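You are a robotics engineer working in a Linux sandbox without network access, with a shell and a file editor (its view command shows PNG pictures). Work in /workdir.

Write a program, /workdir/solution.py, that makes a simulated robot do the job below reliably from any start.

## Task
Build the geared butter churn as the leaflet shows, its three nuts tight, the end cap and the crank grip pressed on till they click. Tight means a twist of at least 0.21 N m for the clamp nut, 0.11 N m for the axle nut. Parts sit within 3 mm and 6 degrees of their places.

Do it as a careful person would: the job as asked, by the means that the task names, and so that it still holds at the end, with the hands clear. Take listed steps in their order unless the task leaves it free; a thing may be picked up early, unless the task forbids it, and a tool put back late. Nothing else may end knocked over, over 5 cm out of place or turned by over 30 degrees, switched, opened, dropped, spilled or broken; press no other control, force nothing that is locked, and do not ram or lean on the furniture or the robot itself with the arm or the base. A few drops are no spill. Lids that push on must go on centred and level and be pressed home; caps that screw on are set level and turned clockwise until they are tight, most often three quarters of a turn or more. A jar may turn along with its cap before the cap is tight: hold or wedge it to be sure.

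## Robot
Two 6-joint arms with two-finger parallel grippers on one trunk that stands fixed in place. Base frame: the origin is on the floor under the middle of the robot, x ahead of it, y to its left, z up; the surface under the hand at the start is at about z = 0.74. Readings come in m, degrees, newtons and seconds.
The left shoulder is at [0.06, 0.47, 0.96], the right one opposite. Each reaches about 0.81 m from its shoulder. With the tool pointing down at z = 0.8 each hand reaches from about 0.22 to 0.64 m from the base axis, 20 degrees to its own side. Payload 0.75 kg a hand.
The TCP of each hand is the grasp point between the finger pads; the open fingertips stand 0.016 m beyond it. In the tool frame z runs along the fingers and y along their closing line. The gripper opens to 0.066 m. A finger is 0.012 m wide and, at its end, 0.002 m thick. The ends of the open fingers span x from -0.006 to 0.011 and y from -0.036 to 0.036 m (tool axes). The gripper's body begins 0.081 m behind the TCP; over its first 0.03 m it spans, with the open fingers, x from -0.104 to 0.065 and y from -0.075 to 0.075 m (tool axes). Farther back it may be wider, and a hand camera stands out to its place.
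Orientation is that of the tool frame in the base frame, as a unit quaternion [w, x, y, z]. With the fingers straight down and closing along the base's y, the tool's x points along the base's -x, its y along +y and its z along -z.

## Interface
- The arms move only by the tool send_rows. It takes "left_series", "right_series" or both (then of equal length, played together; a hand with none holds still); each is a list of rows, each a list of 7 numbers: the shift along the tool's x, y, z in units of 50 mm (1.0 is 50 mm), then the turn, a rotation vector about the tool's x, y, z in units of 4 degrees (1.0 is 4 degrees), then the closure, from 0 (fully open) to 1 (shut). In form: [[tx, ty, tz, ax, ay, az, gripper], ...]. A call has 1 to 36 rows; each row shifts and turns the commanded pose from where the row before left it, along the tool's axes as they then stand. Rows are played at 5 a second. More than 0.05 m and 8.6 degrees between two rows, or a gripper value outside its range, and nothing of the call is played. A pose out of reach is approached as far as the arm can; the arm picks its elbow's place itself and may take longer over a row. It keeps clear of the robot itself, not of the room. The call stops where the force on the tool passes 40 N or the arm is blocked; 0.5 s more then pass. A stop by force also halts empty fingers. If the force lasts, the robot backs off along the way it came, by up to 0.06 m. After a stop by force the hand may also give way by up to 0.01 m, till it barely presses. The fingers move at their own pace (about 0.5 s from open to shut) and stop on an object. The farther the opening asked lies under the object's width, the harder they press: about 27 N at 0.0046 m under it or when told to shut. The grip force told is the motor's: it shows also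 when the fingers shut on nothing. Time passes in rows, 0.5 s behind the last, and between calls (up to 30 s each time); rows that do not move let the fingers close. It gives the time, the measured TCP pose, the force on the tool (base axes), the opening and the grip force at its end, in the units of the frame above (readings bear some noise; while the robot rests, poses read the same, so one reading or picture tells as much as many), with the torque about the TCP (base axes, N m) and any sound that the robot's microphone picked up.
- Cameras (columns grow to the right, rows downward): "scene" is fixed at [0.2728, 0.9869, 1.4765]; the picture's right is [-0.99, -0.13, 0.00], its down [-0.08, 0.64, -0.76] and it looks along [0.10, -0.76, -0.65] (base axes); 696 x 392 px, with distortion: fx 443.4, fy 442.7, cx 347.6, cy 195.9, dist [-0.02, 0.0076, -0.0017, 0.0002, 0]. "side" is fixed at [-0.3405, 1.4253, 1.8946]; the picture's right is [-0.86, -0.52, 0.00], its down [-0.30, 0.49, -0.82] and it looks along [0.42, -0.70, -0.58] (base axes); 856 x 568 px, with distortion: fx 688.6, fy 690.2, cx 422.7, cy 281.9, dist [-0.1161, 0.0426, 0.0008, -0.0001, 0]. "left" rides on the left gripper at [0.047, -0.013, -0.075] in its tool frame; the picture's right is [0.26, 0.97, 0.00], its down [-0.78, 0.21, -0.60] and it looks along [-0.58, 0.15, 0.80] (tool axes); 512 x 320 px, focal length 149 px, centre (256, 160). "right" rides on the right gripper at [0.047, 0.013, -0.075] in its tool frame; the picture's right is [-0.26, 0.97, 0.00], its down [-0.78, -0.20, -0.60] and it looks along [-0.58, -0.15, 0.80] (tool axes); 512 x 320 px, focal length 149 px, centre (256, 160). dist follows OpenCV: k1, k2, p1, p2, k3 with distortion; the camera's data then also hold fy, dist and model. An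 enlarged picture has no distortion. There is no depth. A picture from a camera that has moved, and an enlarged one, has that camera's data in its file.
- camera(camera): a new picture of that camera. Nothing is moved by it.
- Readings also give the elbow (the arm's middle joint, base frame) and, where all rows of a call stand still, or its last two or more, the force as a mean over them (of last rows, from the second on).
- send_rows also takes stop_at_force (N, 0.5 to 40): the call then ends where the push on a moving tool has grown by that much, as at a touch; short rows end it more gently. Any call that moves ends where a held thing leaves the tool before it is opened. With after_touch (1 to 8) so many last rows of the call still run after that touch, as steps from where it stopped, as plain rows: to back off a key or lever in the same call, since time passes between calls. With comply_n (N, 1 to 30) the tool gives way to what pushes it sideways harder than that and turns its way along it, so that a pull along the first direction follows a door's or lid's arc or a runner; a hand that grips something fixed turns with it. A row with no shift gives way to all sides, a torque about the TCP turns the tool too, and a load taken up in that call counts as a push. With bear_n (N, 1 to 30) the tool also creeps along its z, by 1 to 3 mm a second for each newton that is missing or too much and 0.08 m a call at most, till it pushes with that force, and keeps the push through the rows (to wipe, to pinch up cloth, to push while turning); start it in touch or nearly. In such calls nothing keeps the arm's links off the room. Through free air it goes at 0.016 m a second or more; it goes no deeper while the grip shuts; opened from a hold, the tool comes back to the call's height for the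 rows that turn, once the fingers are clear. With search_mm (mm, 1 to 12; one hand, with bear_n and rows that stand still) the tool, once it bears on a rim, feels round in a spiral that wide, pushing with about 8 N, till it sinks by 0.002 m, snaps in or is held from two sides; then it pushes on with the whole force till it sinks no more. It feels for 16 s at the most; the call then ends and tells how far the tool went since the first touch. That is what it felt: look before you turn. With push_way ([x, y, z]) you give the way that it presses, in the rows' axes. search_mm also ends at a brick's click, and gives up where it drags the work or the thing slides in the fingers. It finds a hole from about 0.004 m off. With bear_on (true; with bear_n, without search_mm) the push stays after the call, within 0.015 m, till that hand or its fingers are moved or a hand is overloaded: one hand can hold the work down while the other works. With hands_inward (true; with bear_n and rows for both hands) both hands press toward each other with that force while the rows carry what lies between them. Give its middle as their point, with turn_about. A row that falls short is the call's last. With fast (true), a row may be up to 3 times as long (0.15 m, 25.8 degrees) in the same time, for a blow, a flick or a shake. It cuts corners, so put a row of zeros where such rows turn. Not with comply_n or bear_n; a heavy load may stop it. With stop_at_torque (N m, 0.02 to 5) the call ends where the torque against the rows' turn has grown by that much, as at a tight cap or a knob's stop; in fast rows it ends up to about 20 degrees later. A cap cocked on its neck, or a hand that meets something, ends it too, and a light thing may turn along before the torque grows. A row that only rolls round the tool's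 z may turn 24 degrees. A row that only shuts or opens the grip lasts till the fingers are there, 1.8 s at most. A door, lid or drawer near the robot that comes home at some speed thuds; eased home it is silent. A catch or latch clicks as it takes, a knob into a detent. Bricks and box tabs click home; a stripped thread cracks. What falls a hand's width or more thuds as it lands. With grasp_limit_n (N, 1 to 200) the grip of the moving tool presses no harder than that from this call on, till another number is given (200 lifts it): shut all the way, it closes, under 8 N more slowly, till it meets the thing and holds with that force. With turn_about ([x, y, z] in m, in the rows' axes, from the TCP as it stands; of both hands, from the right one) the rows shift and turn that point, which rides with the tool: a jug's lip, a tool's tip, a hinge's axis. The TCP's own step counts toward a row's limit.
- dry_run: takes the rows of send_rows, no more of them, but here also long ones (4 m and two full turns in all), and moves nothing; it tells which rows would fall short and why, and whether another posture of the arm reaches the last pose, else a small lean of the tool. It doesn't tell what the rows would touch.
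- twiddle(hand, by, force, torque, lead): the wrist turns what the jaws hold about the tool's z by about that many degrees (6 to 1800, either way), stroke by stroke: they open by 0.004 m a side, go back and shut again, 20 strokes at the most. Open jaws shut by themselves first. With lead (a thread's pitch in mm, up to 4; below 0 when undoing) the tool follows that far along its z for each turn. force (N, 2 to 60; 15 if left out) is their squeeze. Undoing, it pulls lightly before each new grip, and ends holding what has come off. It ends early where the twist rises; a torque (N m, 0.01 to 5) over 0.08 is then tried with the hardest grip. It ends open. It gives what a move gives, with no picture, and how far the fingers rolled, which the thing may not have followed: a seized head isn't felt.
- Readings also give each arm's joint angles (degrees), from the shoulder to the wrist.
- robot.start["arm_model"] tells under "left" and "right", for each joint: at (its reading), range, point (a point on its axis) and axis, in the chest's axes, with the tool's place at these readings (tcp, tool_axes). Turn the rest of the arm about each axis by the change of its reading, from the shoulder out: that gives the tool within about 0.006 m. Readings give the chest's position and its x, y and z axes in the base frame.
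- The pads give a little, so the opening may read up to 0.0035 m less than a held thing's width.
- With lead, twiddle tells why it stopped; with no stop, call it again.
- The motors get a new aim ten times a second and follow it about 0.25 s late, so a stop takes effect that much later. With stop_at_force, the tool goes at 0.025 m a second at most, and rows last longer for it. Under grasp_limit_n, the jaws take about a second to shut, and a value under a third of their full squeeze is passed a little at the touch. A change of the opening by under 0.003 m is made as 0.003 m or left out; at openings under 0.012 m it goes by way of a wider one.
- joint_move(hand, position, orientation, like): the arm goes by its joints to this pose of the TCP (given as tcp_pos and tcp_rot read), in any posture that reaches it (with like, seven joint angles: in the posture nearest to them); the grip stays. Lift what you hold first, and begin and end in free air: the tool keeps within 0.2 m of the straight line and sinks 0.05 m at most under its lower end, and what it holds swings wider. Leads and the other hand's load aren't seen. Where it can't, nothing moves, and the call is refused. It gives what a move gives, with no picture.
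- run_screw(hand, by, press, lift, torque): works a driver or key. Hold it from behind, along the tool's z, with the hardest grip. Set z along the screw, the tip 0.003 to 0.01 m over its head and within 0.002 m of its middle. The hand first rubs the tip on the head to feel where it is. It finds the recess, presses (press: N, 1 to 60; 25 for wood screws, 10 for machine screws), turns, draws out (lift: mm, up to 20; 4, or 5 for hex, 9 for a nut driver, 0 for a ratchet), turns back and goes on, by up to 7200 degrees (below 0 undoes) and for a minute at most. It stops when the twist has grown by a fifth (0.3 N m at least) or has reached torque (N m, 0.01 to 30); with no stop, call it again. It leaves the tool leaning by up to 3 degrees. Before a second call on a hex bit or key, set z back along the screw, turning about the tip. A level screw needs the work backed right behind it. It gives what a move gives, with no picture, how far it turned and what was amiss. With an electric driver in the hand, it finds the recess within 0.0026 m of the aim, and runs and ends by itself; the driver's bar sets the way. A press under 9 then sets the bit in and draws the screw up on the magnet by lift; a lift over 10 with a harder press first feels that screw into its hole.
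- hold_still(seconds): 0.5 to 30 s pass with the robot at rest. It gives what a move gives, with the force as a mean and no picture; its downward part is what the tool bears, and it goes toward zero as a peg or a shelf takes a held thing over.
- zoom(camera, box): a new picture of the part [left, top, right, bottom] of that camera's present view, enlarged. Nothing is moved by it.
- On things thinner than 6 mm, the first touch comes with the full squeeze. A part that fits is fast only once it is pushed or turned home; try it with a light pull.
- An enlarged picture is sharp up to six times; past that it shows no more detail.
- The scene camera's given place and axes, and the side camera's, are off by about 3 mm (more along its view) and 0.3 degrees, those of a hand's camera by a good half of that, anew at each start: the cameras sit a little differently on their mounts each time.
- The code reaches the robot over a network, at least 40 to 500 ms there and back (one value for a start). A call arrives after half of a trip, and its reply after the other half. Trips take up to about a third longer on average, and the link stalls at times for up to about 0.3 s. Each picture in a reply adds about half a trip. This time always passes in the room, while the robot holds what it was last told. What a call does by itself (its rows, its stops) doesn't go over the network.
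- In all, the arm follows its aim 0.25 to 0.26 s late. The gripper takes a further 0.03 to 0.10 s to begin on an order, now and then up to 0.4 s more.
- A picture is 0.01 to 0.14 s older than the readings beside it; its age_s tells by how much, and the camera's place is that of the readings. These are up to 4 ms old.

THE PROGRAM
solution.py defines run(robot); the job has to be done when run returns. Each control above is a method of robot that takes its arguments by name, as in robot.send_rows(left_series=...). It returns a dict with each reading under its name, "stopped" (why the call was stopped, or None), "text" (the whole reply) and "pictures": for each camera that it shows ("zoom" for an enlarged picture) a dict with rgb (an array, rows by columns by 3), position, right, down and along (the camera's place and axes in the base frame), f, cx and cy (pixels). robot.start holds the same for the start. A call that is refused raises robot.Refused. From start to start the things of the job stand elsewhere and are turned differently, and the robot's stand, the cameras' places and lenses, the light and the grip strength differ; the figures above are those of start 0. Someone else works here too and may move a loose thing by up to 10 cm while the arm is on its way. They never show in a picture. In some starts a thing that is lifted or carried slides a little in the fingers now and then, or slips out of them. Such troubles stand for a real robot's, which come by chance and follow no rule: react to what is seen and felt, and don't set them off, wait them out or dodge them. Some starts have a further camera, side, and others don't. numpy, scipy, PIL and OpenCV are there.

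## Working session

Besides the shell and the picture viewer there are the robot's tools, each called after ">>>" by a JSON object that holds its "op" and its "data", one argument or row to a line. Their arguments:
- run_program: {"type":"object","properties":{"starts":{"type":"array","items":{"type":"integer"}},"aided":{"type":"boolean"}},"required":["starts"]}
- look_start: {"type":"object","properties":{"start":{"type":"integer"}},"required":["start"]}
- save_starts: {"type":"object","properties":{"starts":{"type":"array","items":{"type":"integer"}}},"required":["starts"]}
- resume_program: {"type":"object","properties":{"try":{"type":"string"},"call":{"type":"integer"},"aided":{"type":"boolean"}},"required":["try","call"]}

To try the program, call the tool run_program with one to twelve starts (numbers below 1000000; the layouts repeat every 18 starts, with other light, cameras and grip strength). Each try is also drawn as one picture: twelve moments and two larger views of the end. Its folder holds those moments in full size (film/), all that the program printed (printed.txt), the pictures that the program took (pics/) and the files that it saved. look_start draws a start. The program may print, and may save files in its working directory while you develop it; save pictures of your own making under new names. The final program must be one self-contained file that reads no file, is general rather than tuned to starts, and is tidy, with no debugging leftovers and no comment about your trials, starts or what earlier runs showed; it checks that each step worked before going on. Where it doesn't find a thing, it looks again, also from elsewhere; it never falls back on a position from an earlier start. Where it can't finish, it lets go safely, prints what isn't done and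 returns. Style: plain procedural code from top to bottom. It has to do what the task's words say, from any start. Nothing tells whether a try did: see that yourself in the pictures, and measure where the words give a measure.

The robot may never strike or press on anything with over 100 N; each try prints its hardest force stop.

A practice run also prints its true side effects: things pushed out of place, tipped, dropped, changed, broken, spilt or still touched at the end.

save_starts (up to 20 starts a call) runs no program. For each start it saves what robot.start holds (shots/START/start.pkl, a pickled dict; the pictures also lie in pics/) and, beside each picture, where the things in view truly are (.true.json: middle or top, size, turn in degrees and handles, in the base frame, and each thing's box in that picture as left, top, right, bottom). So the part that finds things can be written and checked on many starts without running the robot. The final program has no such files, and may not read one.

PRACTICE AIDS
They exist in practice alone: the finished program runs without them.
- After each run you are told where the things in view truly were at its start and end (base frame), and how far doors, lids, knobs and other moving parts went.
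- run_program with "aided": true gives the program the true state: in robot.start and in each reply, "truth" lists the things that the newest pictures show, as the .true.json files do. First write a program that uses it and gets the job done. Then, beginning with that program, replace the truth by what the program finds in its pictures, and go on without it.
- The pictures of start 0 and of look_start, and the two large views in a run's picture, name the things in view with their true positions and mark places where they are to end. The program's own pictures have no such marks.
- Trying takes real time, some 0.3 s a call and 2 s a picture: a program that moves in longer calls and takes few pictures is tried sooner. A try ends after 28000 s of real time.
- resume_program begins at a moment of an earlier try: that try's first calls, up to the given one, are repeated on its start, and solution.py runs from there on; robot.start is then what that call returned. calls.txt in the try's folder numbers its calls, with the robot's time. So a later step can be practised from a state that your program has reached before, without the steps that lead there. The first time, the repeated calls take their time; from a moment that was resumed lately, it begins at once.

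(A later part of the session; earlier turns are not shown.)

```bash
cd /workdir; cat src/d_belief.py src/e_move.py
```

```text
# ---------------------------------------------------------------- the arms' geometry (degrees, from the shoulder)

HANDS = ("left", "right")
SIDE = {"left": 1, "right": -1}
UPPER_ARM, FOREARM, HAND_LENGTH = np.array([0.05955, 0, 0.3]), 0.3, 0.2
LOWEST = np.array([-120, -90, 36, -100, 15, -168])
HIGHEST = np.array([120, 68, 170, 100, 122, 168])


def chain(q):
    """The tool's pose, and each joint's axis with a point on it."""
    upper = about_z(q[0]) @ about_y(q[1])
    fore = upper @ about_y(q[2])
    rolled = fore @ about_z(q[3])
    tool = rolled @ about_y(q[4]) @ about_z(q[5])
    elbow = upper @ UPPER_ARM
    wrist = elbow + fore[:, 2] * FOREARM
    axes = np.array([UP, upper[:, 1], upper[:, 1], fore[:, 2], rolled[:, 1], tool[:, 2]])
    return frame(tool, wrist + tool[:, 2] * HAND_LENGTH), axes, np.array([0 * UP, 0 * UP, elbow, wrist, wrist, wrist])


def angles(T):
    """The joint angles for a tool pose, elbow up; the arm stretches toward a pose that is too far."""
    wrist, upper = T[:3, 3] - HAND_LENGTH * T[:3, 2], norm(UPPER_ARM)
    bend = np.arccos(np.clip((wrist @ wrist - upper ** 2 - FOREARM ** 2) / (2 * upper * FOREARM), -1, 1))
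    lean = np.arctan2(norm(wrist[:2]), wrist[2]) - np.arctan2(FOREARM * np.sin(bend), upper + FOREARM * np.cos(bend))
    kink = np.arctan2(UPPER_ARM[0], UPPER_ARM[2])
    M = (about_z(heading(wrist)) @ about_y(np.degrees(lean + bend))).T @ T[:3, :3]
    return np.degrees([np.arctan2(wrist[1], wrist[0]), lean - kink, bend + kink,
                       np.arctan2(M[1, 2], M[0, 2]), np.arccos(np.clip(M[2, 2], -1, 1)), np.arctan2(M[2, 1], -M[2, 0])])


def allowed(q):
    return bool((q > LOWEST).all() and (q < HIGHEST).all())


# ---------------------------------------------------------------- what the robot believes
# Arms, cameras and parts form one tree of frames. Each frame has six unknowns (for a flange, the errors of the
# joint readings), all share one covariance, and every fitted picture is a Kalman update of them all.

PARTS = ("stand", "jar", "paddle", "seal ring", "gear plate", "clamp nut 1", "clamp nut 2", "bush", "small gear",
         "end cap", "large gear", "axle nut", "crank grip")
FRAMES = PARTS + ("leaflet", "scene", "side") + tuple(h + k for h in HANDS for k in (" shoulder", " flange", "", " camera"))
SLOT = {name: slice(6 * k, 6 * k + 6) for k, name in enumerate(FRAMES)}
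DOUBT = np.zeros((6 * len(FRAMES),) * 2)
PARENT, POSE, ARM, LOST = {}, {}, {}, set()
FLEX = spread_of(1.0, 0.25)


def kind(part):
    return part.rstrip(" 12")


def put(name, parent, pose, spread):
    """Believe afresh that the frame has this pose in its parent's axes (None: the base frame)."""
    PARENT[name], POSE[name] = parent, pose
    DOUBT[SLOT[name]] = DOUBT[:, SLOT[name]] = 0
    DOUBT[SLOT[name], SLOT[name]] = spread
    LOST.discard(name)


def forget(name):
    put(name, None, world(name), 0)
    LOST.add(name)


def loosen(name, spread):
    DOUBT[SLOT[name], SLOT[name]] += spread


def world(name):
    return np.eye(4) if name is None else world(PARENT[name]) @ POSE[name]


def lineage(name):
    return [] if name is None else [name] + lineage(PARENT[name])


def set_joints(hand, q):
    """Take new joint readings. The flex that was seen in one posture fades as the arm leaves it."""
    arm = ARM[hand]
    kept = np.exp(-norm(q - arm["joints"]) / 70)
    DOUBT[SLOT[hand]] *= kept
    DOUBT[:, SLOT[hand]] *= kept
    loosen(hand, FLEX * (1 - kept ** 2))
    POSE[hand] = nudge(np.eye(4), kept * gap(np.eye(4), POSE[hand]))
    arm["joints"] = q
    POSE[hand + " flange"] = chain(q + arm["errors"])[0]


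def joints_for(hand, T):
    """What the joints will read when the tool truly has this pose."""
    return angles(inverse(world(hand + " shoulder")) @ T @ inverse(POSE[hand])) - ARM[hand]["errors"]


def sway(name, point):
    """How the unknowns move a point that rides with the frame, and turn it."""
    H = np.zeros((6, len(DOUBT)))
    for link in lineage(name):
        above = world(PARENT[link])
        if link.endswith("flange"):
            arm = ARM[link.split()[0]]
            _, axes, points = chain(arm["joints"] + arm["errors"])
            axes = axes @ above[:3, :3].T
            H[:, SLOT[link]] = np.c_[np.cross(axes, point - carry(above, points)), axes].T
        else:
            axes = above[:3, :3].T
            H[:, SLOT[link]] = np.block([[axes, 0 * axes], [np.cross(axes, point - carry(above, POSE[link][:3, 3])), axes]]).T
    return H


def sway_between(name, other):
    point = world(name)[:3, 3]
    return sway(name, point) - sway(other, point)


def doubt_between(name, other):
    H = sway_between(name, other)
    return H @ DOUBT @ H.T + spread_of(0.02, 0.01)


def learn(name, camera, found, floor):
    """Update the belief with a fit that was made from it. floor: the covariance that no picture can beat."""
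    H, before = sway_between(name, camera), doubt_between(name, camera)
    damping = np.linalg.inv(np.eye(6) + found["information"] @ floor)
    blend = np.linalg.inv(np.eye(6) + damping @ found["information"] @ before) @ damping
    trusted = before @ blend @ (np.linalg.inv(before) + found["information"]) @ gap(world(name), found["pose"])
    seen = inverse(world(camera)) @ nudge(world(name), trusted)
    gain = DOUBT @ H.T @ np.linalg.inv(before)
    for _ in range(3):
        step = gain @ gap(world(name), world(camera) @ seen)
        for link in POSE:
            if link.endswith("flange"):
                arm = ARM[link.split()[0]]
                arm["errors"] = arm["errors"] + np.degrees(step[SLOT[link]])
                POSE[link] = chain(arm["joints"] + arm["errors"])[0]
            else:
                POSE[link] = nudge(POSE[link], step[SLOT[link]])
    shrunk = DOUBT - DOUBT @ H.T @ blend @ found["information"] @ H @ DOUBT
    DOUBT[:] = (shrunk + shrunk.T) / 2


# ---------------------------------------------------------------- room around the arm

TABLE = 0.74
FULL_OPENING = 0.066
HAND_BOXES = np.array([[(-33, -75, -122), (33, 75, -81)], [(-112, -25, -150), (0, 25, -81)],
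                       [(0, -28, -105), (66, 28, -62)], [(-40, -38, -232), (40, 38, -120)]]) * MM
HAND_CORNERS = np.array([[box[k >> j & 1, j] for j in range(3)] for box in HAND_BOXES for k in range(8)])


def cloud_of(shape, spacing=5 * MM):
    """Points on the shape's edges, no nearer to each other than they need be."""
    ends = shape["edges"][:, :2]
    counts = (np.linalg.norm(ends[:, 1] - ends[:, 0], axis=1) / spacing).astype(int) + 2
    points = np.concatenate([np.linspace(a, b, n) for (a, b), n in zip(ends, counts)])
    return points[np.unique(np.round(points / spacing), axis=0, return_index=True)[1]]


CLOUDS = {name: cloud_of(shape) for name, shape in SHAPES.items()}
RADIUS = {name: np.hypot(*cloud[:, :2].T).max() for name, cloud in CLOUDS.items()}
HEIGHT = {name: shape["edges"][:, :2, 2].max() for name, shape in SHAPES.items()}
PLATFORM = np.array([(0.17, y, z) for y in np.arange(-0.7, 0.7, 0.015) for z in (0.78, 0.81, 0.835)])


def known_things(without=(), even=()):
    """The things whose places are known, less those named and all that rides on them. even: though they are lost."""
    gone = (LOST - set(even)) | set(without)
    return [name for name in POSE if kind(name) in SHAPES and not set(lineage(name)) & gone]


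def obstacles(without=()):
    things = known_things(tuple(without) + HANDS, even=["stand"])
    return np.concatenate([PLATFORM] + [carry(world(name), CLOUDS[kind(name)]) for name in things])


def tool_at(hand, q):
    return world(hand + " shoulder") @ chain(q + ARM[hand]["errors"])[0] @ POSE[hand]


def clearance(hand, q, opening, cloud, load=None):
    """About how far hand, forearm and load keep from the cloud and the table. load: (kind, pose in the hand)."""
    shoulder = world(hand + " shoulder")
    tool, _, joints = chain(q + ARM[hand]["errors"])
    tool, (elbow, wrist) = shoulder @ tool, carry(shoulder, joints[2:4])
    gaps = [0.06, carry(tool, HAND_CORNERS)[:, 2].min() - TABLE]
    p = carry(inverse(tool), cloud)
    p = p[np.einsum("ij,ij->i", p, p) < 0.27 ** 2]
    if len(p):
        x, y, back = p[:, 0] / MM, (np.abs(p[:, 1]) - opening / 2) / MM, 16 - p[:, 2] / MM
        gaps.append(MM * np.max([-back, back - 97, -26 - x, x - 28, 0.94 * (-1.4 - 0.36 * back - x), 0.96 * (x - 8.7 - 0.29 * back),
                                 -y, y - 28, 0.92 * (y - 2 - 0.44 * back)], axis=0).min())
        gaps += [np.maximum(low - p, p - high).max(1).min() for low, high in HAND_BOXES]
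    high = cloud[cloud[:, 2] > min(elbow[2], wrist[2]) - 0.1] - elbow
    if len(high):
        share = np.clip(high @ (wrist - elbow) / FOREARM ** 2, 0, 1)
        gaps.append(np.linalg.norm(high - share[:, None] * (wrist - elbow), axis=1).min() - 0.04)
    if load:
        name, pose = load[0], tool @ load[1]
        p = carry(inverse(pose), cloud)
        gaps.append(np.max([np.hypot(p[:, 0], p[:, 1]) - RADIUS[name], -p[:, 2], p[:, 2] - HEIGHT[name]], axis=0).min())
        gaps.append(carry(pose, CLOUDS[name])[:, 2].min() - TABLE)
    return min(gaps)


# ---------------------------------------------------------------- moving
# A joint rests off its command by a steady bias and, against its way, by its friction band. Both are added
# to what is sent, and the bias is corrected after each free move.

BAND = np.array([0.25, 0.55, 0.33, 0.08, 0.06, 0.2])
LEAST_STEP = np.array([0.25, 0.2, 0.25, 0, 0, 0])
HEARD = []


class Setback(Exception):
    """A step went wrong in a way that a fresh look and another try may mend."""


class Unseen(Setback):
    """A whole search hasn't found a part."""


def read_pose(reply, hand):
    w, x, y, z = reply[hand + "_tcp_rot"]
    return frame(Rotation.from_quat([x, y, z, w]).as_matrix(), reply[hand + "_tcp_pos"])


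def take_readings(reply):
    for hand in HANDS:
        set_joints(hand, angles(inverse(ARM[hand]["shoulder"]) @ read_pose(reply, hand)))
        ARM[hand]["opening"] = reply[hand + "_gripper_width"]
    HEARD.append(reply.get("heard") or "")
    return reply


def take_over(hand):
    """After the robot has moved the arm by itself, its command is where the arm is."""
    ARM[hand]["aim"] = ARM[hand]["joints"]


def row_between(A, B, closure):
    step = inverse(A) @ B
    return [float(v) for v in np.r_[step[:3, 3] / 0.05, np.degrees(turn_of(step[:3, :3])) / 4, closure]]


def rows_needed(a, b, stride=0.04):
    step = gap(chain(a)[0], chain(b)[0])
    return int(max(norm(step[:3]) / stride, np.degrees(norm(step[3:])) / 7.5, np.abs(a - b).max() / 9)) + 1


def play(robot, hand, goals, free=True, **options):
    """Take the joints through the goals, one to a row. free: nothing is touched, so the bias can be measured."""
    arm, rows = ARM[hand], []
    first, way = arm["joints"], np.zeros(6)
    for before, goal in zip([first] + list(goals), list(goals) + [goals[-1]]):
        step = goal - before
        way = np.where(step * way < 0, step, way + step)
        aim = goal + arm["bias"] + BAND * np.clip(way / 0.2, -1, 1)
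        poses = [chain(q)[0] for q in np.linspace(arm["aim"], aim, rows_needed(arm["aim"], aim, 0.047) + 1)]
        rows += [row_between(A, B, arm["closure"]) for A, B in zip(poses, poses[1:])]
        arm["aim"] = aim
    for k in range(0, len(rows), 36):
        reply = take_readings(robot.send_rows(**{hand + "_series": rows[k:k + 36]}, **options))
        if reply["stopped"]:
            take_over(hand)
            return reply
    if free:
        miss = goals[-1] - arm["joints"]
        trust = np.where((np.abs(goals[-1] - first).max() > 10) | (np.abs(miss) > 0.45), 0.85, 0.45)
        arm["bias"] = np.clip(arm["bias"] + trust * miss, -4, 4)
    return reply


def move(robot, hand, goals):
    reply = play(robot, hand, goals)
    if reply["stopped"]:
        raise Setback(reply["stopped"])


def set_opening(robot, hand, opening, **options):
    ARM[hand]["closure"] = float(np.clip(1 - opening / FULL_OPENING, 0, 1))
    reply = take_readings(robot.send_rows(**{hand + "_series": [[0.0] * 6 + [ARM[hand]["closure"]]] * 2}, **options))
    if reply["stopped"]:
        take_over(hand)
    return reply


def within_reach(hand, T):
    """The joints for the pose, drawn in toward the shoulder as far as is needed."""
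    inward = unit((ARM[hand]["shoulder"][:3, 3] - T[:3, 3]) * (1, 1, 0))
    for way in np.arange(0, 0.2, 0.002):
        q = joints_for(hand, shift(*inward * way) @ T)
        if q[2] > LOWEST[2] - 4:
            break
    return q


def line(hand, A, B, stride=0.02):
    step = gap(A, B)
    count = int(max(norm(step[:3]) / stride, np.degrees(norm(step[3:])) / 6)) + 1
    return [within_reach(hand, nudge(A, step * k / count)) for k in range(1, count + 1)]


def raised(T, height):
    return shift(z=height) @ T


def rise(robot, hand, height):
    for _ in range(3):
        if world(hand)[2, 3] < height - 0.01:
            play(robot, hand, line(hand, world(hand), raised(world(hand), height - world(hand)[2, 3]), 0.012), False)


def held_by(hand):
    return next((part for part in PARTS if PARENT[part] == hand), None)


def route(hand, goal):
    """Up, across and down to the goal, no higher than is needed to pass well clear of everything."""
    here, cloud, part = world(hand), obstacles(), held_by(hand)
    load = part and (kind(part), POSE[part])
    choices = []
    for height in np.arange(min(here[2, 3], goal[2, 3]), 1.13, 0.025):
        up = line(hand, here, raised(here, max(height - here[2, 3], 0)), 0.03)
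        down = line(hand, goal, raised(goal, max(height - goal[2, 3], 0)), 0.025)[::-1] + [within_reach(hand, goal)]
        count = rows_needed(up[-1], down[0], 0.033)
        across = list(np.linspace(up[-1], down[0], count + 1)[1:])
        room = min(clearance(hand, q, ARM[hand]["opening"], cloud, load) for q in across[:-1] or across)
        choices.append((min(room, 0.024) - 0.01 * height, up + up[-1:] + across + down))
        if room > 0.024:
            break
    return max(choices, key=lambda choice: choice[0])[1]


def travel(robot, hand, goal):
    move(robot, hand, route(hand, goal))


def glide(hand, goal, point=(0, 0, 0), stride=0.012):
    """A straight way to the pose. Joints that would hardly move stay put, and the wrist brings the point into line."""
    path, q = line(hand, world(hand), goal, stride), ARM[hand]["joints"]
    stay = np.abs(path[-1] - q) < LEAST_STEP
    trim = np.where(stay, q - path[-1], 0)
    _, axes, points = chain(path[-1] + ARM[hand]["errors"])
    arms = carry(inverse(world(hand + " shoulder")) @ goal, point) - points
    J = np.c_[np.cross(axes, arms) / (0.2 * MM, 0.2 * MM, 2 * MM), axes / np.radians([0.3, 0.3, 0.1])].T
    trim[3:] = np.linalg.lstsq(J[:, 3:], -J @ trim, rcond=None)[0]
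    return [np.where(stay, q, p + trim) for p in path]


def settle(robot, hand, goal, tolerance=0.6 * MM, point=(0, 0, 0)):
    """Go the short way to the pose, and correct till the point, which rides with the tool, is over its place."""
    for _ in range(5):
        move(robot, hand, glide(hand, goal, point))
        miss = carry(goal, point) - carry(world(hand), point)
        if norm(miss[:2]) < tolerance and abs(miss[2]) < tolerance + 1.0 * MM:
            break


def park(robot, hand):
    rest = frame(about_z(25 * SIDE[hand]) @ DOWN, (0.33, 0.63 * SIDE[hand], 1.03))
    if norm(gap(world(hand), rest)[:3]) > 0.06:
        travel(robot, hand, rest)


def make_way(robot, hand):
    park(robot, HANDS[hand == "left"])


def roll(robot, hand, degrees, pace=23.5, **options):
    """Turn the last joint alone."""
    arm, count = ARM[hand], int(abs(degrees) / pace) + 1
    rows = [[0.0] * 5 + [float(degrees / count / 4), arm["closure"]]] * count
    arm["aim"] = arm["aim"] + (0, 0, 0, 0, 0, degrees)
    reply = take_readings(robot.send_rows(**{hand + "_series": rows}, **options))
    if reply["stopped"]:
        take_over(hand)
    return reply
```

```bash
cd /workdir; cat src/h_plan.py
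```

```text
# ---------------------------------------------------------------- choosing holds

# For each kind: how high the fingertips go on it and how wide it is there (mm), and the turns of the hand that suit it.
ANY_TURN = range(0, 360, 15)
HOLDS = {
    "jar": (88, 3.3, ANY_TURN),
    "paddle": (112, 8, ANY_TURN),
    "seal ring": (5, 9.6, ANY_TURN),
    "gear plate": (15, 22, (0, 15, 30, 150, 165, 180, 195, 210, 330, 345)),
    "clamp nut": (4.5, 27.4, ANY_TURN),
    "bush": (7.5, 23.8, ANY_TURN),
    "small gear": (10, 18, ANY_TURN),
    "end cap": (3.5, 15.7, ANY_TURN),
    "large gear": (14, 22, (45, 60, 75, 90, 105, 120, 135, 225, 240, 255, 270, 285, 300, 315)),
    "axle nut": (4.5, 24.6, ANY_TURN),
    "crank grip": (30, 23, ANY_TURN),
}
WALLS = {"jar": 48.35, "seal ring": 47.2}
TILTS = (0, 10, 20, 30, 38, 44, 49, -10, -20, -30)
HOVER = 0.045


def open_for(part):
    return min(HOLDS[kind(part)][1] + 18, 66) * MM


def tool_on(point, yaw, tilt, forward=2.5):
    """The tool's pose with the point between the fingertips, leaning about their closing line."""
    R = about_z(yaw) @ about_y(-tilt) @ DOWN
    lift = 4 * np.cos(np.radians(tilt)) + 5 * abs(np.sin(np.radians(tilt)))
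    return frame(R, np.array(point) + UP * lift * MM - R @ (forward * MM, 0, 12 * MM))


def lean_cost(tilt):
    return abs(tilt) / 25 + 0.4 * (tilt < 0)


def upright_holds(name):
    """Each hold on an upright part as (cost, lean, pose of the tool in the part's axes)."""
    tip, _, yaws = HOLDS[name]
    holds = []
    for yaw in yaws:
        spots = [about_z(yaw)[:2, 1] * WALLS[name] * side for side in (1, -1)] if name in WALLS else \
            [(0, AXLE * (name == "gear plate"))]
        askew = abs(wrap(yaw, 180)) / 40 if name == "gear plate" else 0
        holds += [(lean_cost(tilt) + askew, tilt, tool_on(np.r_[spot, tip] * MM, yaw, tilt, 1.0 if "nut" in name and not tilt else 2.5))
                  for spot in spots for tilt in TILTS]
    return holds


UPRIGHT_HOLDS = {name: upright_holds(name) for name in HOLDS}


def upright(part):
    return world(part)[2, 2] > 0.85


def holds_on(part):
    """The holds on the part as it stands or lies now."""
    name, pose = kind(part), world(part)
    if upright(part):
        return UPRIGHT_HOLDS[name]
    waist = carry(pose, (0, 0, (HOLDS[name][0] + 5) * MM))
    waist[2] = max(waist[2] - 5 * MM, TABLE + 2 * MM)
    yaws = ANY_TURN if pose[2, 2] < -0.85 else heading(pose[:3, 2]) + np.array([0, 180])
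    return [(lean_cost(tilt), tilt, inverse(pose) @ tool_on(waist + about_z(yaw)[:, 1] * WALLS.get(name, 0) * MM, yaw, tilt))
            for yaw in yaws for tilt in TILTS + (-40,)]


def strain(q):
    """How awkward a posture is; infinite if the arm can't take it."""
    return abs(q[5]) / 150 + abs(q[3]) / 90 + max(55 - q[2], 0) / 25 + max(q[4] - 105, 0) / 25 if allowed(q) else np.inf


def tightness(hand, tool, opening, cloud):
    """How close the hand comes to things on its way down to the pose; infinite if too close."""
    room = min(clearance(hand, within_reach(hand, raised(tool, h)), opening, cloud) for h in (0, 0.025, 0.06))
    return max(0.018 - room, 0) / 0.007 if room > 0.005 else np.inf


def cheapest(options, further, limit=np.inf):
    """The option, a tuple that begins with its cost, that is cheapest once the dearer test is added."""
    best = None
    for option in sorted(options, key=lambda o: o[0]):
        if option[0] >= limit:
            break
        cost = option[0] + further(option)
        if cost < limit:
            best, limit = (cost,) + option[1:], cost
    return best


def ways_to_take(part):
    """Each (cost, hand, lean, hold) with which an arm reaches the part."""
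    ways = [(cost + strain(joints_for(hand, world(part) @ hold)), hand, tilt, hold) for cost, tilt, hold in holds_on(part) for hand in HANDS]
    return [way for way in ways if way[0] < np.inf]


def best_way(part, ways, cloud):
    return cheapest(ways, lambda o: tightness(o[1], world(part) @ o[3], open_for(part), cloud)) or (np.inf,)


def stretch(hand, points):
    """How far out from the shoulder the points lie, seen from above."""
    return np.linalg.norm(np.asarray(points)[..., :2] - ARM[hand]["shoulder"][:2, 3], axis=-1)


# ---------------------------------------------------------------- planning the assembly

# For each part: what it goes on and its place there, then the heights above that place (mm) at which it
# first passes something, at which it begins to fit closely, and at which it rests before it is screwed or pressed.
SEATS = {
    "jar": ("stand", (0, 0, 14), 12, 12, 0),
    "paddle": ("jar", (0, 0, 6), 105, 40, 0),
    "seal ring": ("jar", (0, 0, 102), 55, 8, 0),
    "gear plate": ("stand", (0, 0, 121), 50, 19, 0),
    "clamp nut 1": ("stand", (ROD, 0, 134), 13, 13, 8),
    "clamp nut 2": ("stand", (-ROD, 0, 134), 13, 13, 8),
    "bush": ("gear plate", (0, 0, 6.6), 43, 43, 0),
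    "small gear": ("paddle", (0, 0, 124), 27, 27, 0),
    "end cap": ("paddle", (0, 0, 144), 7, 7, 1.5),
    "large gear": ("gear plate", (0, AXLE, 23), 40, 40, 0),
    "axle nut": ("gear plate", (0, AXLE, 51.3), 11.7, 11.7, 7),
    "crank grip": ("large gear", (0, CRANK, 8), 38, 18, 1.5),
}
SEAT_TURNS = {"gear plate": (0, 180), "small gear": (0, 90, 180, 270)}


def seat_of(part, yaw):
    return standing(*np.array(SEATS[part][1]) * MM, yaw)


def later_trouble(part, pose):
    """How hard this pose of a part makes it to fit the ones that follow."""
    if part == "gear plate":
        return max(stretch("left", carry(pose, (0, AXLE * MM, 0))) - 0.48, 0) / 0.02
    if part == "large gear":
        pin = carry(pose, (0, CRANK * MM, 0))
        near = norm((pin - world("paddle")[:3, 3])[:2])
        return max(stretch("left", pin) - 0.5, 0) / 0.02 + max(0.07 - near, 0) / 0.01
    return 0


def plan_mount(part, most_tilt=90):
    """The cheapest (cost, hold, yaw on the seat) for the left hand to take the part and fit it, or None."""
    if not upright(part):
        return None
    parent, here, cloud = world(SEATS[part][0]), world(part), obstacles([part])
    home = (parent @ seat_of(part, 0))[:3, 3]
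    above = cloud[(cloud[:, 2] > home[2] + (HOLDS[kind(part)][0] + 3) * MM) & (np.hypot(*(cloud - home)[:, :2].T) > 0.01)]
    seats = [(yaw, parent @ seat_of(part, yaw)) for yaw in SEAT_TURNS.get(part, range(0, 360, 20))]

    def fitting(hold):
        options = [(strain(joints_for("left", raised(seat @ hold, SEATS[part][2] * MM))) + later_trouble(part, seat), yaw, seat @ hold)
                   for yaw, seat in seats]
        return cheapest(options, lambda o: tightness("left", o[2], (HOLDS[kind(part)][1] + 10) * MM, above)) or (np.inf,)

    options = [(cost + strain(joints_for("left", here @ hold)), hold) for cost, tilt, hold in holds_on(part)
               if abs(tilt) <= most_tilt * ("nut" not in part)]
    best = cheapest(options, lambda o: tightness("left", here @ o[1], open_for(part), cloud) + fitting(o[1])[0])
    return best and best + (fitting(best[1])[1],)


# ---------------------------------------------------------------- planning moves on the table

SPOTS = np.array([(x, y, TABLE) for x in np.arange(0.26, 0.63, 0.02) for y in np.arange(-0.3, 0.63, 0.02)])
BASE = np.array([0.09, 0.062])
TRAIL = 0.16
CHURN = np.concatenate([CLOUDS["stand"], carry(seat_of("jar", 0), CLOUDS["jar"])] + [
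    carry(seat_of("gear plate", yaw) @ T, CLOUDS[name])
    for yaw in (0, 180) for name, T in (("gear plate", np.eye(4)), ("large gear", seat_of("large gear", 0)))])


def room_map(outlines):
    """A function that tells how far points lie from all the outlines, seen from above."""
    free = np.full((400, 250), 255, np.uint8)
    for points in outlines:
        cv2.fillConvexPoly(free, cv2.convexHull(((points[:, :2] + (0, 0.7)) / 0.004).astype(np.int32)), 0)
    room = cv2.distanceTransform(free, cv2.DIST_L2, 5) * 0.004
    return lambda points: sample(room, (points[..., :2] + (0, 0.7)) / 0.004)


def ground_of(part, pose):
    """Points all over the part, seen from above."""
    cloud = carry(pose, CLOUDS[kind(part)])
    rim = cloud[np.argmax(cloud[:, :2] @ circle(1, 16).T, axis=0)]
    return np.concatenate([rim.mean(0) + (rim - rim.mean(0)) * share for share in (1, 0.65, 0.3)])


def rests_for(part, hold):
    """The ways to rest the part from this hold, as (cost, pose over the origin): as it is, or turned toward upright."""
    R = world(part)[:3, :3]
    if upright(part):
        turns = [(0, swing(R[:, 2], UP))]
    elif R[2, 2] < -0.85:
        turns = [(18, np.eye(3))] + [(9, turn(R @ hold[:3, 1] * np.pi / 2 * way)) for way in (1, -1)]
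    else:
        turns = [(9, np.eye(3)), (0, swing(R[:, 2], UP))]
    rests = []
    for cost, change in turns:
        lean = change @ R @ hold[:3, :3]
        if -0.72 < lean[2, 0] < 0.73 and lean[2, 2] < -0.6 or -0.78 < lean[2, 0] < 0 > lean[2, 2]:
            rest = frame(change @ R)
            rest[:3, 3] = -rest[:3, 2] * (1, 1, 0) * HEIGHT[kind(part)] / 2 - UP * carry(rest, CLOUDS[kind(part)])[:, 2].min()
            rests.append((cost, rest))
    return rests


def plan_move(part, track=()):
    """The cheapest (cost, hand, hold, place) that brings the part nearer to being fitted by the left hand, or None.
    A part that is in a hand already keeps its hold."""
    here, cloud = world(part), obstacles([part])
    things = [PLATFORM] + [carry(world(name), CLOUDS[kind(name)]) for name in known_things((part,) + HANDS)]
    things += [carry(T, CHURN) for T in list(track) + [world("stand")]]
    room, headroom = room_map(things), room_map([p[p[:, 2] > TABLE + 0.07] for p in things if p[:, 2].max() > TABLE + 0.07])
    bother = np.linalg.norm(SPOTS - here[:3, 3], axis=1) + np.maximum(0.33 - SPOTS[:, 0], 0) / 0.07

    def placing(hand, hold):
        options = []
        for cost, rest in rests_for(part, hold):
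            for yaw in range(0, 360, 20):
                turned = frame(about_z(yaw)) @ rest
                tool = turned @ hold
                wrist = np.linalg.norm(SPOTS + carry(tool, (0, 0, -HAND_LENGTH)) - ARM[hand]["shoulder"][:3, 3], axis=1)
                handle, gaps = SPOTS + carry(tool, (0, 0, 0.012)), room(SPOTS[:, None] + ground_of(part, turned)).min(1)
                far = stretch("left", handle)
                costs = cost + bother + np.maximum(far - 0.53, 0) / 0.03 + np.maximum(0.33 - far, 0) / 0.02
                costs += np.where(gaps > 0.015, np.maximum(0.045 - gaps, 0) / 0.025, np.inf) + np.maximum(0.09 - headroom(handle), 0) / 0.025
                costs += np.where(wrist < 0.587, np.maximum(wrist - 0.56, 0) / 0.03, np.inf)
                for k in np.argsort(costs)[:12 if cost == 0 else 3]:
                    place = shift(*SPOTS[k]) @ turned
                    options.append((costs[k] + strain(joints_for(hand, raised(place @ hold, 0.01))), place))
        return cheapest(options, lambda o: tightness(hand, o[1] @ hold, open_for(part), cloud) + raising(o[1]), 25) or (np.inf,)

    def raising(place):
        if abs(place[2, 2]) > 0.5:
            return 0
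        tools = [tool_on(place[:3, 3] + place[:3, 2] * 0.03, heading(place[:3, 2] * way), tilt) for way, tilt in ((-1, 44), (1, -40))]
        options = [(strain(joints_for(hand, T)), hand, T) for T in tools for hand in HANDS]
        return max((cheapest(options, lambda o: tightness(o[1], o[2], open_for(part), cloud)) or (np.inf,))[0] - 1.2, 0)

    groups = {}
    for way in ways_to_take(part):
        groups.setdefault((way[1], way[2], way[3][2, 2] > 0), []).append(way)
    holds = [(0, PARENT[part], 0, inverse(POSE[part]))] if PARENT[part] in HANDS else [best_way(part, ways, cloud) for ways in groups.values()]
    best = cheapest(holds, lambda o: placing(o[1], o[3])[0])
    return best and (best[0], best[1], best[3], placing(best[1], best[3])[1])


def rods_of(pose):
    return carry(pose, [(ROD * MM, 0, 0), (-ROD * MM, 0, 0)])


def trailed(pose, rod, way, distance):
    """The stand's pose after one rod has been pulled so far along a heading; it follows like a trailer."""
    start = rods_of(pose)[rod]
    askew = np.radians(wrap(heading(start - pose[:3, 3]) - way))
    yaw = way + np.degrees(2 * np.arctan(np.tan(askew / 2) * np.exp(-distance / TRAIL)))
    return frame(about_z(yaw + 180 * rod), start + about_z(way)[:, 0] * distance - about_z(yaw)[:, 0] * ROD * MM)


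def in_the_way(track, rod):
    """The loose parts that the stand or the hand would meet along these poses of the stand."""
    blockers = []
    for part in PARTS[1:]:
        if PARENT[part] is None:
            pose, radius = world(part), RADIUS[kind(part)] if upright(part) else HEIGHT[kind(part)]
            seen = np.array([carry(inverse(T), pose[:3, 3])[:2] for T in track])
            gaps = np.linalg.norm(np.maximum(np.abs(seen) - BASE, 0), axis=1) - radius
            to_hand = np.linalg.norm(seen - (ROD * MM * (1 - 2 * rod), 0), axis=1) - radius
            if gaps.min() < 0.018 or HEIGHT[kind(part)] > 0.1 and to_hand.min() < 0.06:
                blockers.append(part)
    return blockers


def loose_near(pose):
    return [part for part in PARTS[1:] if PARENT[part] is None and norm((world(part) - pose)[:2, 3]) < 0.3]


def hindrance(part, ways, cloud):
    """How much harder the cloud makes it to take the part."""
    return min(best_way(part, ways, cloud)[0], 15) - min(best_way(part, ways, PLATFORM)[0], 15)


def hemmed_in(stand):
    """The loose parts that would be much harder to take once the churn stands at this pose."""
    return [part for part in loose_near(stand) if part in PARTS[4:] and hindrance(part, ways_to_take(part), carry(stand, CHURN)) > 1.1]


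def plan_drag():
    """The cheapest (cost, rod, heading, track, parts in the way, tool's pose) to get the stand in reach, or None.
    A track of one pose means that the stand may stay."""
    here = world("stand")
    ways = {part: ways_to_take(part) for part in loose_near(here)}
    shut_off = [part for part in ways if hindrance(part, ways[part], carry(here, CLOUDS["stand"])) > 2]
    far = stretch("left", rods_of(here)).max()
    options = [(max(far - 0.54, 0) / 0.012, 0, 0, [here], [])] if far < 0.562 else []
    for rod in (0, 1):
        for way in range(40, 230, 10):
            if angle_between(rods_of(here)[rod] - here[:3, 3], about_z(way)[:, 0]) < 80:
                track = [trailed(here, rod, way, d) for d in np.arange(0, 0.36, 0.015)]
                for k, end in enumerate(track[2:], 2):
                    far, edge = stretch("left", rods_of(end)).max(), carry(end, CLOUDS["stand"])[:, 0].min()
                    if edge > 0.24 and far > 0.42:
                        blockers = in_the_way(track[:k + 1], rod)
                        cost = 2 + max(far - 0.525, 0) / 0.012 + len(blockers) + 0.06 * k + max(0.33 - edge, 0) / 0.05
                        options.append((cost, rod, way, track[:k + 1], blockers))

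    def holding(rod, way, track, blockers):
        if len(track) == 1:
            return 0, None
        cloud, others = obstacles(blockers), obstacles(blockers + ["stand"])
        pull = shift(*rods_of(track[-1])[rod] - rods_of(here)[rod])
        tools = [(tilt, tool_on(rods_of(here)[rod] + 0.072 * UP, way + side, tilt) @ shift(z=0.01))
                 for side in (90, -90) for tilt in (0, 10, 20, 30, 38)]
        return cheapest([(tilt / 50 + (strain(joints_for("left", T)) + strain(joints_for("left", pull @ T))) / 2, T) for tilt, T in tools],
                        lambda o: (tightness("left", o[1], 0.04, cloud) + tightness("left", pull @ o[1], 0.04, others)) / 2) or (np.inf,)

    def hindering(track):
        return sum(hindrance(part, ways[part], carry(track[-1], CLOUDS["stand"])) for part in shut_off)

    best = cheapest(options, lambda o: holding(*o[1:])[0] + hindering(o[3]))
    return best and best + (holding(*best[1:])[1],)
```

```bash
cd /workdir; cat src/i_handle.py src/k_main.py
```

```text
# ---------------------------------------------------------------- taking and setting down

ON_TABLE = spread_of(3, 0.05, 3, 0.1)
NUDGED = spread_of(6, 0.05, 8, 0.1)
GRIPPED = np.diag(np.r_[np.array([0.7, 1.0, 0.7]) * MM, np.radians([1.5, 1.5, 3])] ** 2)
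SLID = np.diag(np.r_[np.array([3, 1, 4]) * MM, np.radians([4, 7, 4])] ** 2)


def hand_over(name, parent, spread):
    """The thing stays where it is, but rides with another parent from now on."""
    H = np.kron(np.eye(2), world(parent)[:3, :3].T) @ sway_between(name, parent)
    pose, rows = inverse(world(parent)) @ world(name), H @ DOUBT
    put(name, parent, pose, 0)
    DOUBT[SLOT[name]] = rows
    DOUBT[:, SLOT[name]] = rows.T
    DOUBT[SLOT[name], SLOT[name]] = rows @ H.T + spread


def expect(robot, hand, part, jump, complaint):
    """Look at the part where it should be. If it isn't there, it counts as lost."""
    if not look(robot, hand, part, jump):
        forget(part)
        raise Setback(f"the {part} {complaint}")


def gripping(hand, part):
    return ARM[hand]["opening"] > min(0.5 * HOLDS[kind(part)][1], 6) * MM


def see_held(robot, hand, part):
    """See how the part lies in the fingers. Says whether it is seen there."""
    if not gripping(hand, part):
        raise Setback(f"the {part} isn't in the fingers")
    return look(robot, hand, part, SLID) or look(robot, hand, part, 4 * SLID)


def expect_held(robot, hand, part):
    if not see_held(robot, hand, part):
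        raise Setback(f"the {part} isn't in the fingers as it should be")


def lift(robot, hand, height):
    move(robot, hand, line(hand, world(hand), raised(world(hand), height), 0.01))


def take(robot, hand, part, hold):
    """Pick the part up with the tool at this pose in its axes."""
    make_way(robot, hand)
    set_opening(robot, hand, FULL_OPENING if RADIUS[kind(part)] < 0.04 else 0.045, grasp_limit_n=200)
    travel(robot, hand, raised(world(part) @ hold, HOVER))
    planned = world(part)
    expect(robot, hand, part, NUDGED, "isn't where it was")
    if part in TELLTALES:
        tell_apart(part, picture_of(robot, hand, part))
    change = gap(planned, world(part))
    if norm(change[:3]) > 0.02 or np.degrees(norm(change[3:])) > 20:
        raise Setback(f"the {part} lies otherwise than it seemed")
    settle(robot, hand, raised(world(part) @ hold, 0.024), 2.5 * MM)
    look(robot, hand, part)
    set_opening(robot, hand, open_for(part))
    settle(robot, hand, raised(world(part) @ hold, 0.008), 1.0 * MM)
    settle(robot, hand, world(part) @ hold, 0.8 * MM)
    set_opening(robot, hand, 0)
    hand_over(part, hand, GRIPPED)
    lift(robot, hand, 0.02)
    expect_held(robot, hand, part)


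def tool_for(part, pose):
    return pose @ inverse(POSE[part])


def release(robot, hand, height=0.03):
    set_opening(robot, hand, ARM[hand]["opening"] + 0.012)
    play(robot, hand, line(hand, world(hand), raised(world(hand), height), 0.008), False)


def set_down(robot, hand, part, place):
    """Rest the held part on the table at this pose."""
    travel(robot, hand, tool_for(part, raised(place, 0.02)))
    see_held(robot, hand, part)
    settle(robot, hand, tool_for(part, raised(place, 0.006)), 3 * MM)
    for depth in np.arange(0.002, 0.03, 0.003):
        goal = tool_for(part, raised(place, -depth))
        play(robot, hand, line(hand, world(hand), goal, 0.004)[-1:], False)
        if world(hand)[2, 3] - goal[2, 3] > 0.0035:
            break
    there = world(part)
    play(robot, hand, [ARM[hand]["joints"]], False)
    release(robot, hand, 0.03 + max(HEIGHT[kind(part)] - HOLDS[kind(part)][0] * MM - 0.015, 0))
    there = frame(swing(there[:3, 2], place[:3, 2]) @ there[:3, :3], there[:3, 3])
    put(part, None, on_table(part, there), ON_TABLE if upright(part) else spread_of(4, 3, 5, 1))
    expect(robot, hand, part, NUDGED, "isn't where it was set down")


def relocate(robot, part, track=()):
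    """Move the part to a better place on the table, off the stand's track. Says whether there is a way to."""
    plan = plan_move(part, track)
    if plan:
        _, hand, hold, place = plan
        if PARENT[part] != hand:
            take(robot, hand, part, hold)
        set_down(robot, hand, part, place)
    return bool(plan)


# ---------------------------------------------------------------- bringing the stand within reach

def drag(robot, rod, way, track, tool):
    """Grip a rod and pull the stand along its track. The command leads the hand by what the load needs."""
    hand, hold = "left", inverse(track[0]) @ tool
    make_way(robot, hand)
    set_opening(robot, hand, 0.045, grasp_limit_n=200)
    travel(robot, hand, raised(world("stand") @ hold, 0.11))
    expect(robot, hand, "stand", NUDGED, "isn't where it was")
    if norm(gap(track[0], world("stand"))[:3]) > 0.02:
        raise Setback("the stand has been moved")
    for height in (0.07, 0.025, 0):
        settle(robot, hand, raised(world("stand") @ hold, height), 2 * MM)
        look(robot, hand, "stand")
    set_opening(robot, hand, 0)
    if ARM[hand]["opening"] < 0.004:
        release(robot, hand, 0.11)
        raise Setback("the fingers missed the stand's rod")
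    start, first, lead = world(hand), world("stand"), np.zeros(6)
    along, distance = about_z(way)[:, 0], norm(rods_of(track[-1])[rod] - rods_of(track[0])[rod])
    for _ in range(int(distance / 0.006) + 12):
        done = (world(hand) - start)[:3, 3] @ along
        if done > distance - 0.004 or ARM[hand]["opening"] < 0.004:
            break
        goal = within_reach(hand, shift(*along * min(done + 0.014, distance)) @ start)
        if play(robot, hand, [goal + lead], False)["stopped"]:
            break
        lead = np.clip(lead + 0.5 * (goal - ARM[hand]["joints"]), -12, 12)
    play(robot, hand, [ARM[hand]["joints"]], False)
    moved = (world(hand) - start)[:3, 3]
    put("stand", None, trailed(first, rod, heading(moved), norm(moved[:2])), spread_of(6, 0.05, 6, 0.1))
    set_opening(robot, hand, 0.045)
    play(robot, hand, line(hand, world(hand), raised(world(hand), 0.12), 0.012), False)
    expect(robot, hand, "stand", spread_of(15, 0.05, 12, 0.1), "isn't where it was pulled to")


def bring_stand(robot):
    """Clear the stand's way and pull it to where the left hand reaches both rods from straight above."""
    for _ in range(4):
        plan = plan_drag()
        if plan is None:
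            raise Setback("the stand can't be brought within reach")
        _, rod, way, track, blockers, tool = plan
        for part in blockers + [part for part in hemmed_in(track[-1]) if part not in blockers]:
            relocate(robot, part, track)
        if tool is None:
            return
        if not in_the_way(track, rod):
            drag(robot, rod, way, track, tool)
    raise Setback("the stand hasn't come within reach")


# ---------------------------------------------------------------- the job

STEPS = (
    ("the stand within reach", bring_stand),
    ("the jar in the stand", mount, "jar"),
    ("the paddle in the jar", mount, "paddle"),
    ("the seal ring on the jar", mount, "seal ring"),
    ("the gear plate on the rods", mount, "gear plate"),
    ("the first clamp nut on its rod", start_nut, "clamp nut 1", 2.5),
    ("the second clamp nut on its rod", start_nut, "clamp nut 2", 1.2),
    ("the first clamp nut tight", tighten, "clamp nut 1"),
    ("the second clamp nut tight", tighten, "clamp nut 2"),
    ("the bush in the plate", mount, "bush"),
    ("the small gear on the shaft", mount, "small gear"),
    ("the end cap clicked on", press_on, "end cap"),
    ("the large gear on the axle", mount, "large gear"),
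    ("the axle nut on and tight", tighten, "axle nut"),
    ("the crank grip clicked on", press_on, "crank grip"),
)


def draw_back(robot, hand):
    """Take the hand straight up from the work, with what it still holds or else open."""
    part = held_by(hand)
    set_opening(robot, hand, 0 if part else min(ARM[hand]["opening"] + 0.012, FULL_OPENING))
    if part and not gripping(hand, part):
        over_its_seat = hand == "left" and norm(off_seat(part)[:2]) < 25
        forget(part)
        set_opening(robot, hand, 0.03)
        if over_its_seat:
            rise(robot, hand, min(world(hand)[2, 3] + 0.04, 1.0))
            put(part, SEATS[part][0], raised(seat_under(part), SEATS[part][4] * MM), SEATED)
            inspect(robot, part)
    rise(robot, hand, 1.03)


def put_down(robot, hand):
    part = held_by(hand)
    if part:
        see_held(robot, hand, part)
        if not relocate(robot, part):
            raise Setback(f"there is no place to put the {part} down")


def recover(robot):
    for hand in HANDS:
        draw_back(robot, hand)
    search(robot)
    for hand in HANDS:
        put_down(robot, hand)


def persevere(robot, step, *arguments):
    """Do the step. After a setback free the hands, find what is lost and try again. Says whether it got done."""
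    patience, troubled = 14, False
    while patience > 0:
        try:
            if troubled:
                recover(robot)
            step(robot, *arguments)
            return True
        except (Setback, robot.Refused) as setback:
            print("Setback:", setback)
            patience, troubled = patience - (5 if isinstance(setback, Unseen) else 1), True
    return False


def withdraw(robot):
    """Leave nothing in the hands, and take them clear of the work."""
    for hand in HANDS:
        for action in (draw_back, put_down, draw_back, put_down, park):
            try:
                action(robot, hand)
            except (Setback, robot.Refused) as setback:
                print("Setback:", setback)


def run(robot):
    begin(robot.start)
    done = 0
    if persevere(robot, search, 2):
        while done < len(STEPS) and persevere(robot, *STEPS[done][1:]):
            done += 1
    withdraw(robot)
    for step in STEPS[done:]:
        print("Not done:", step[0])
```

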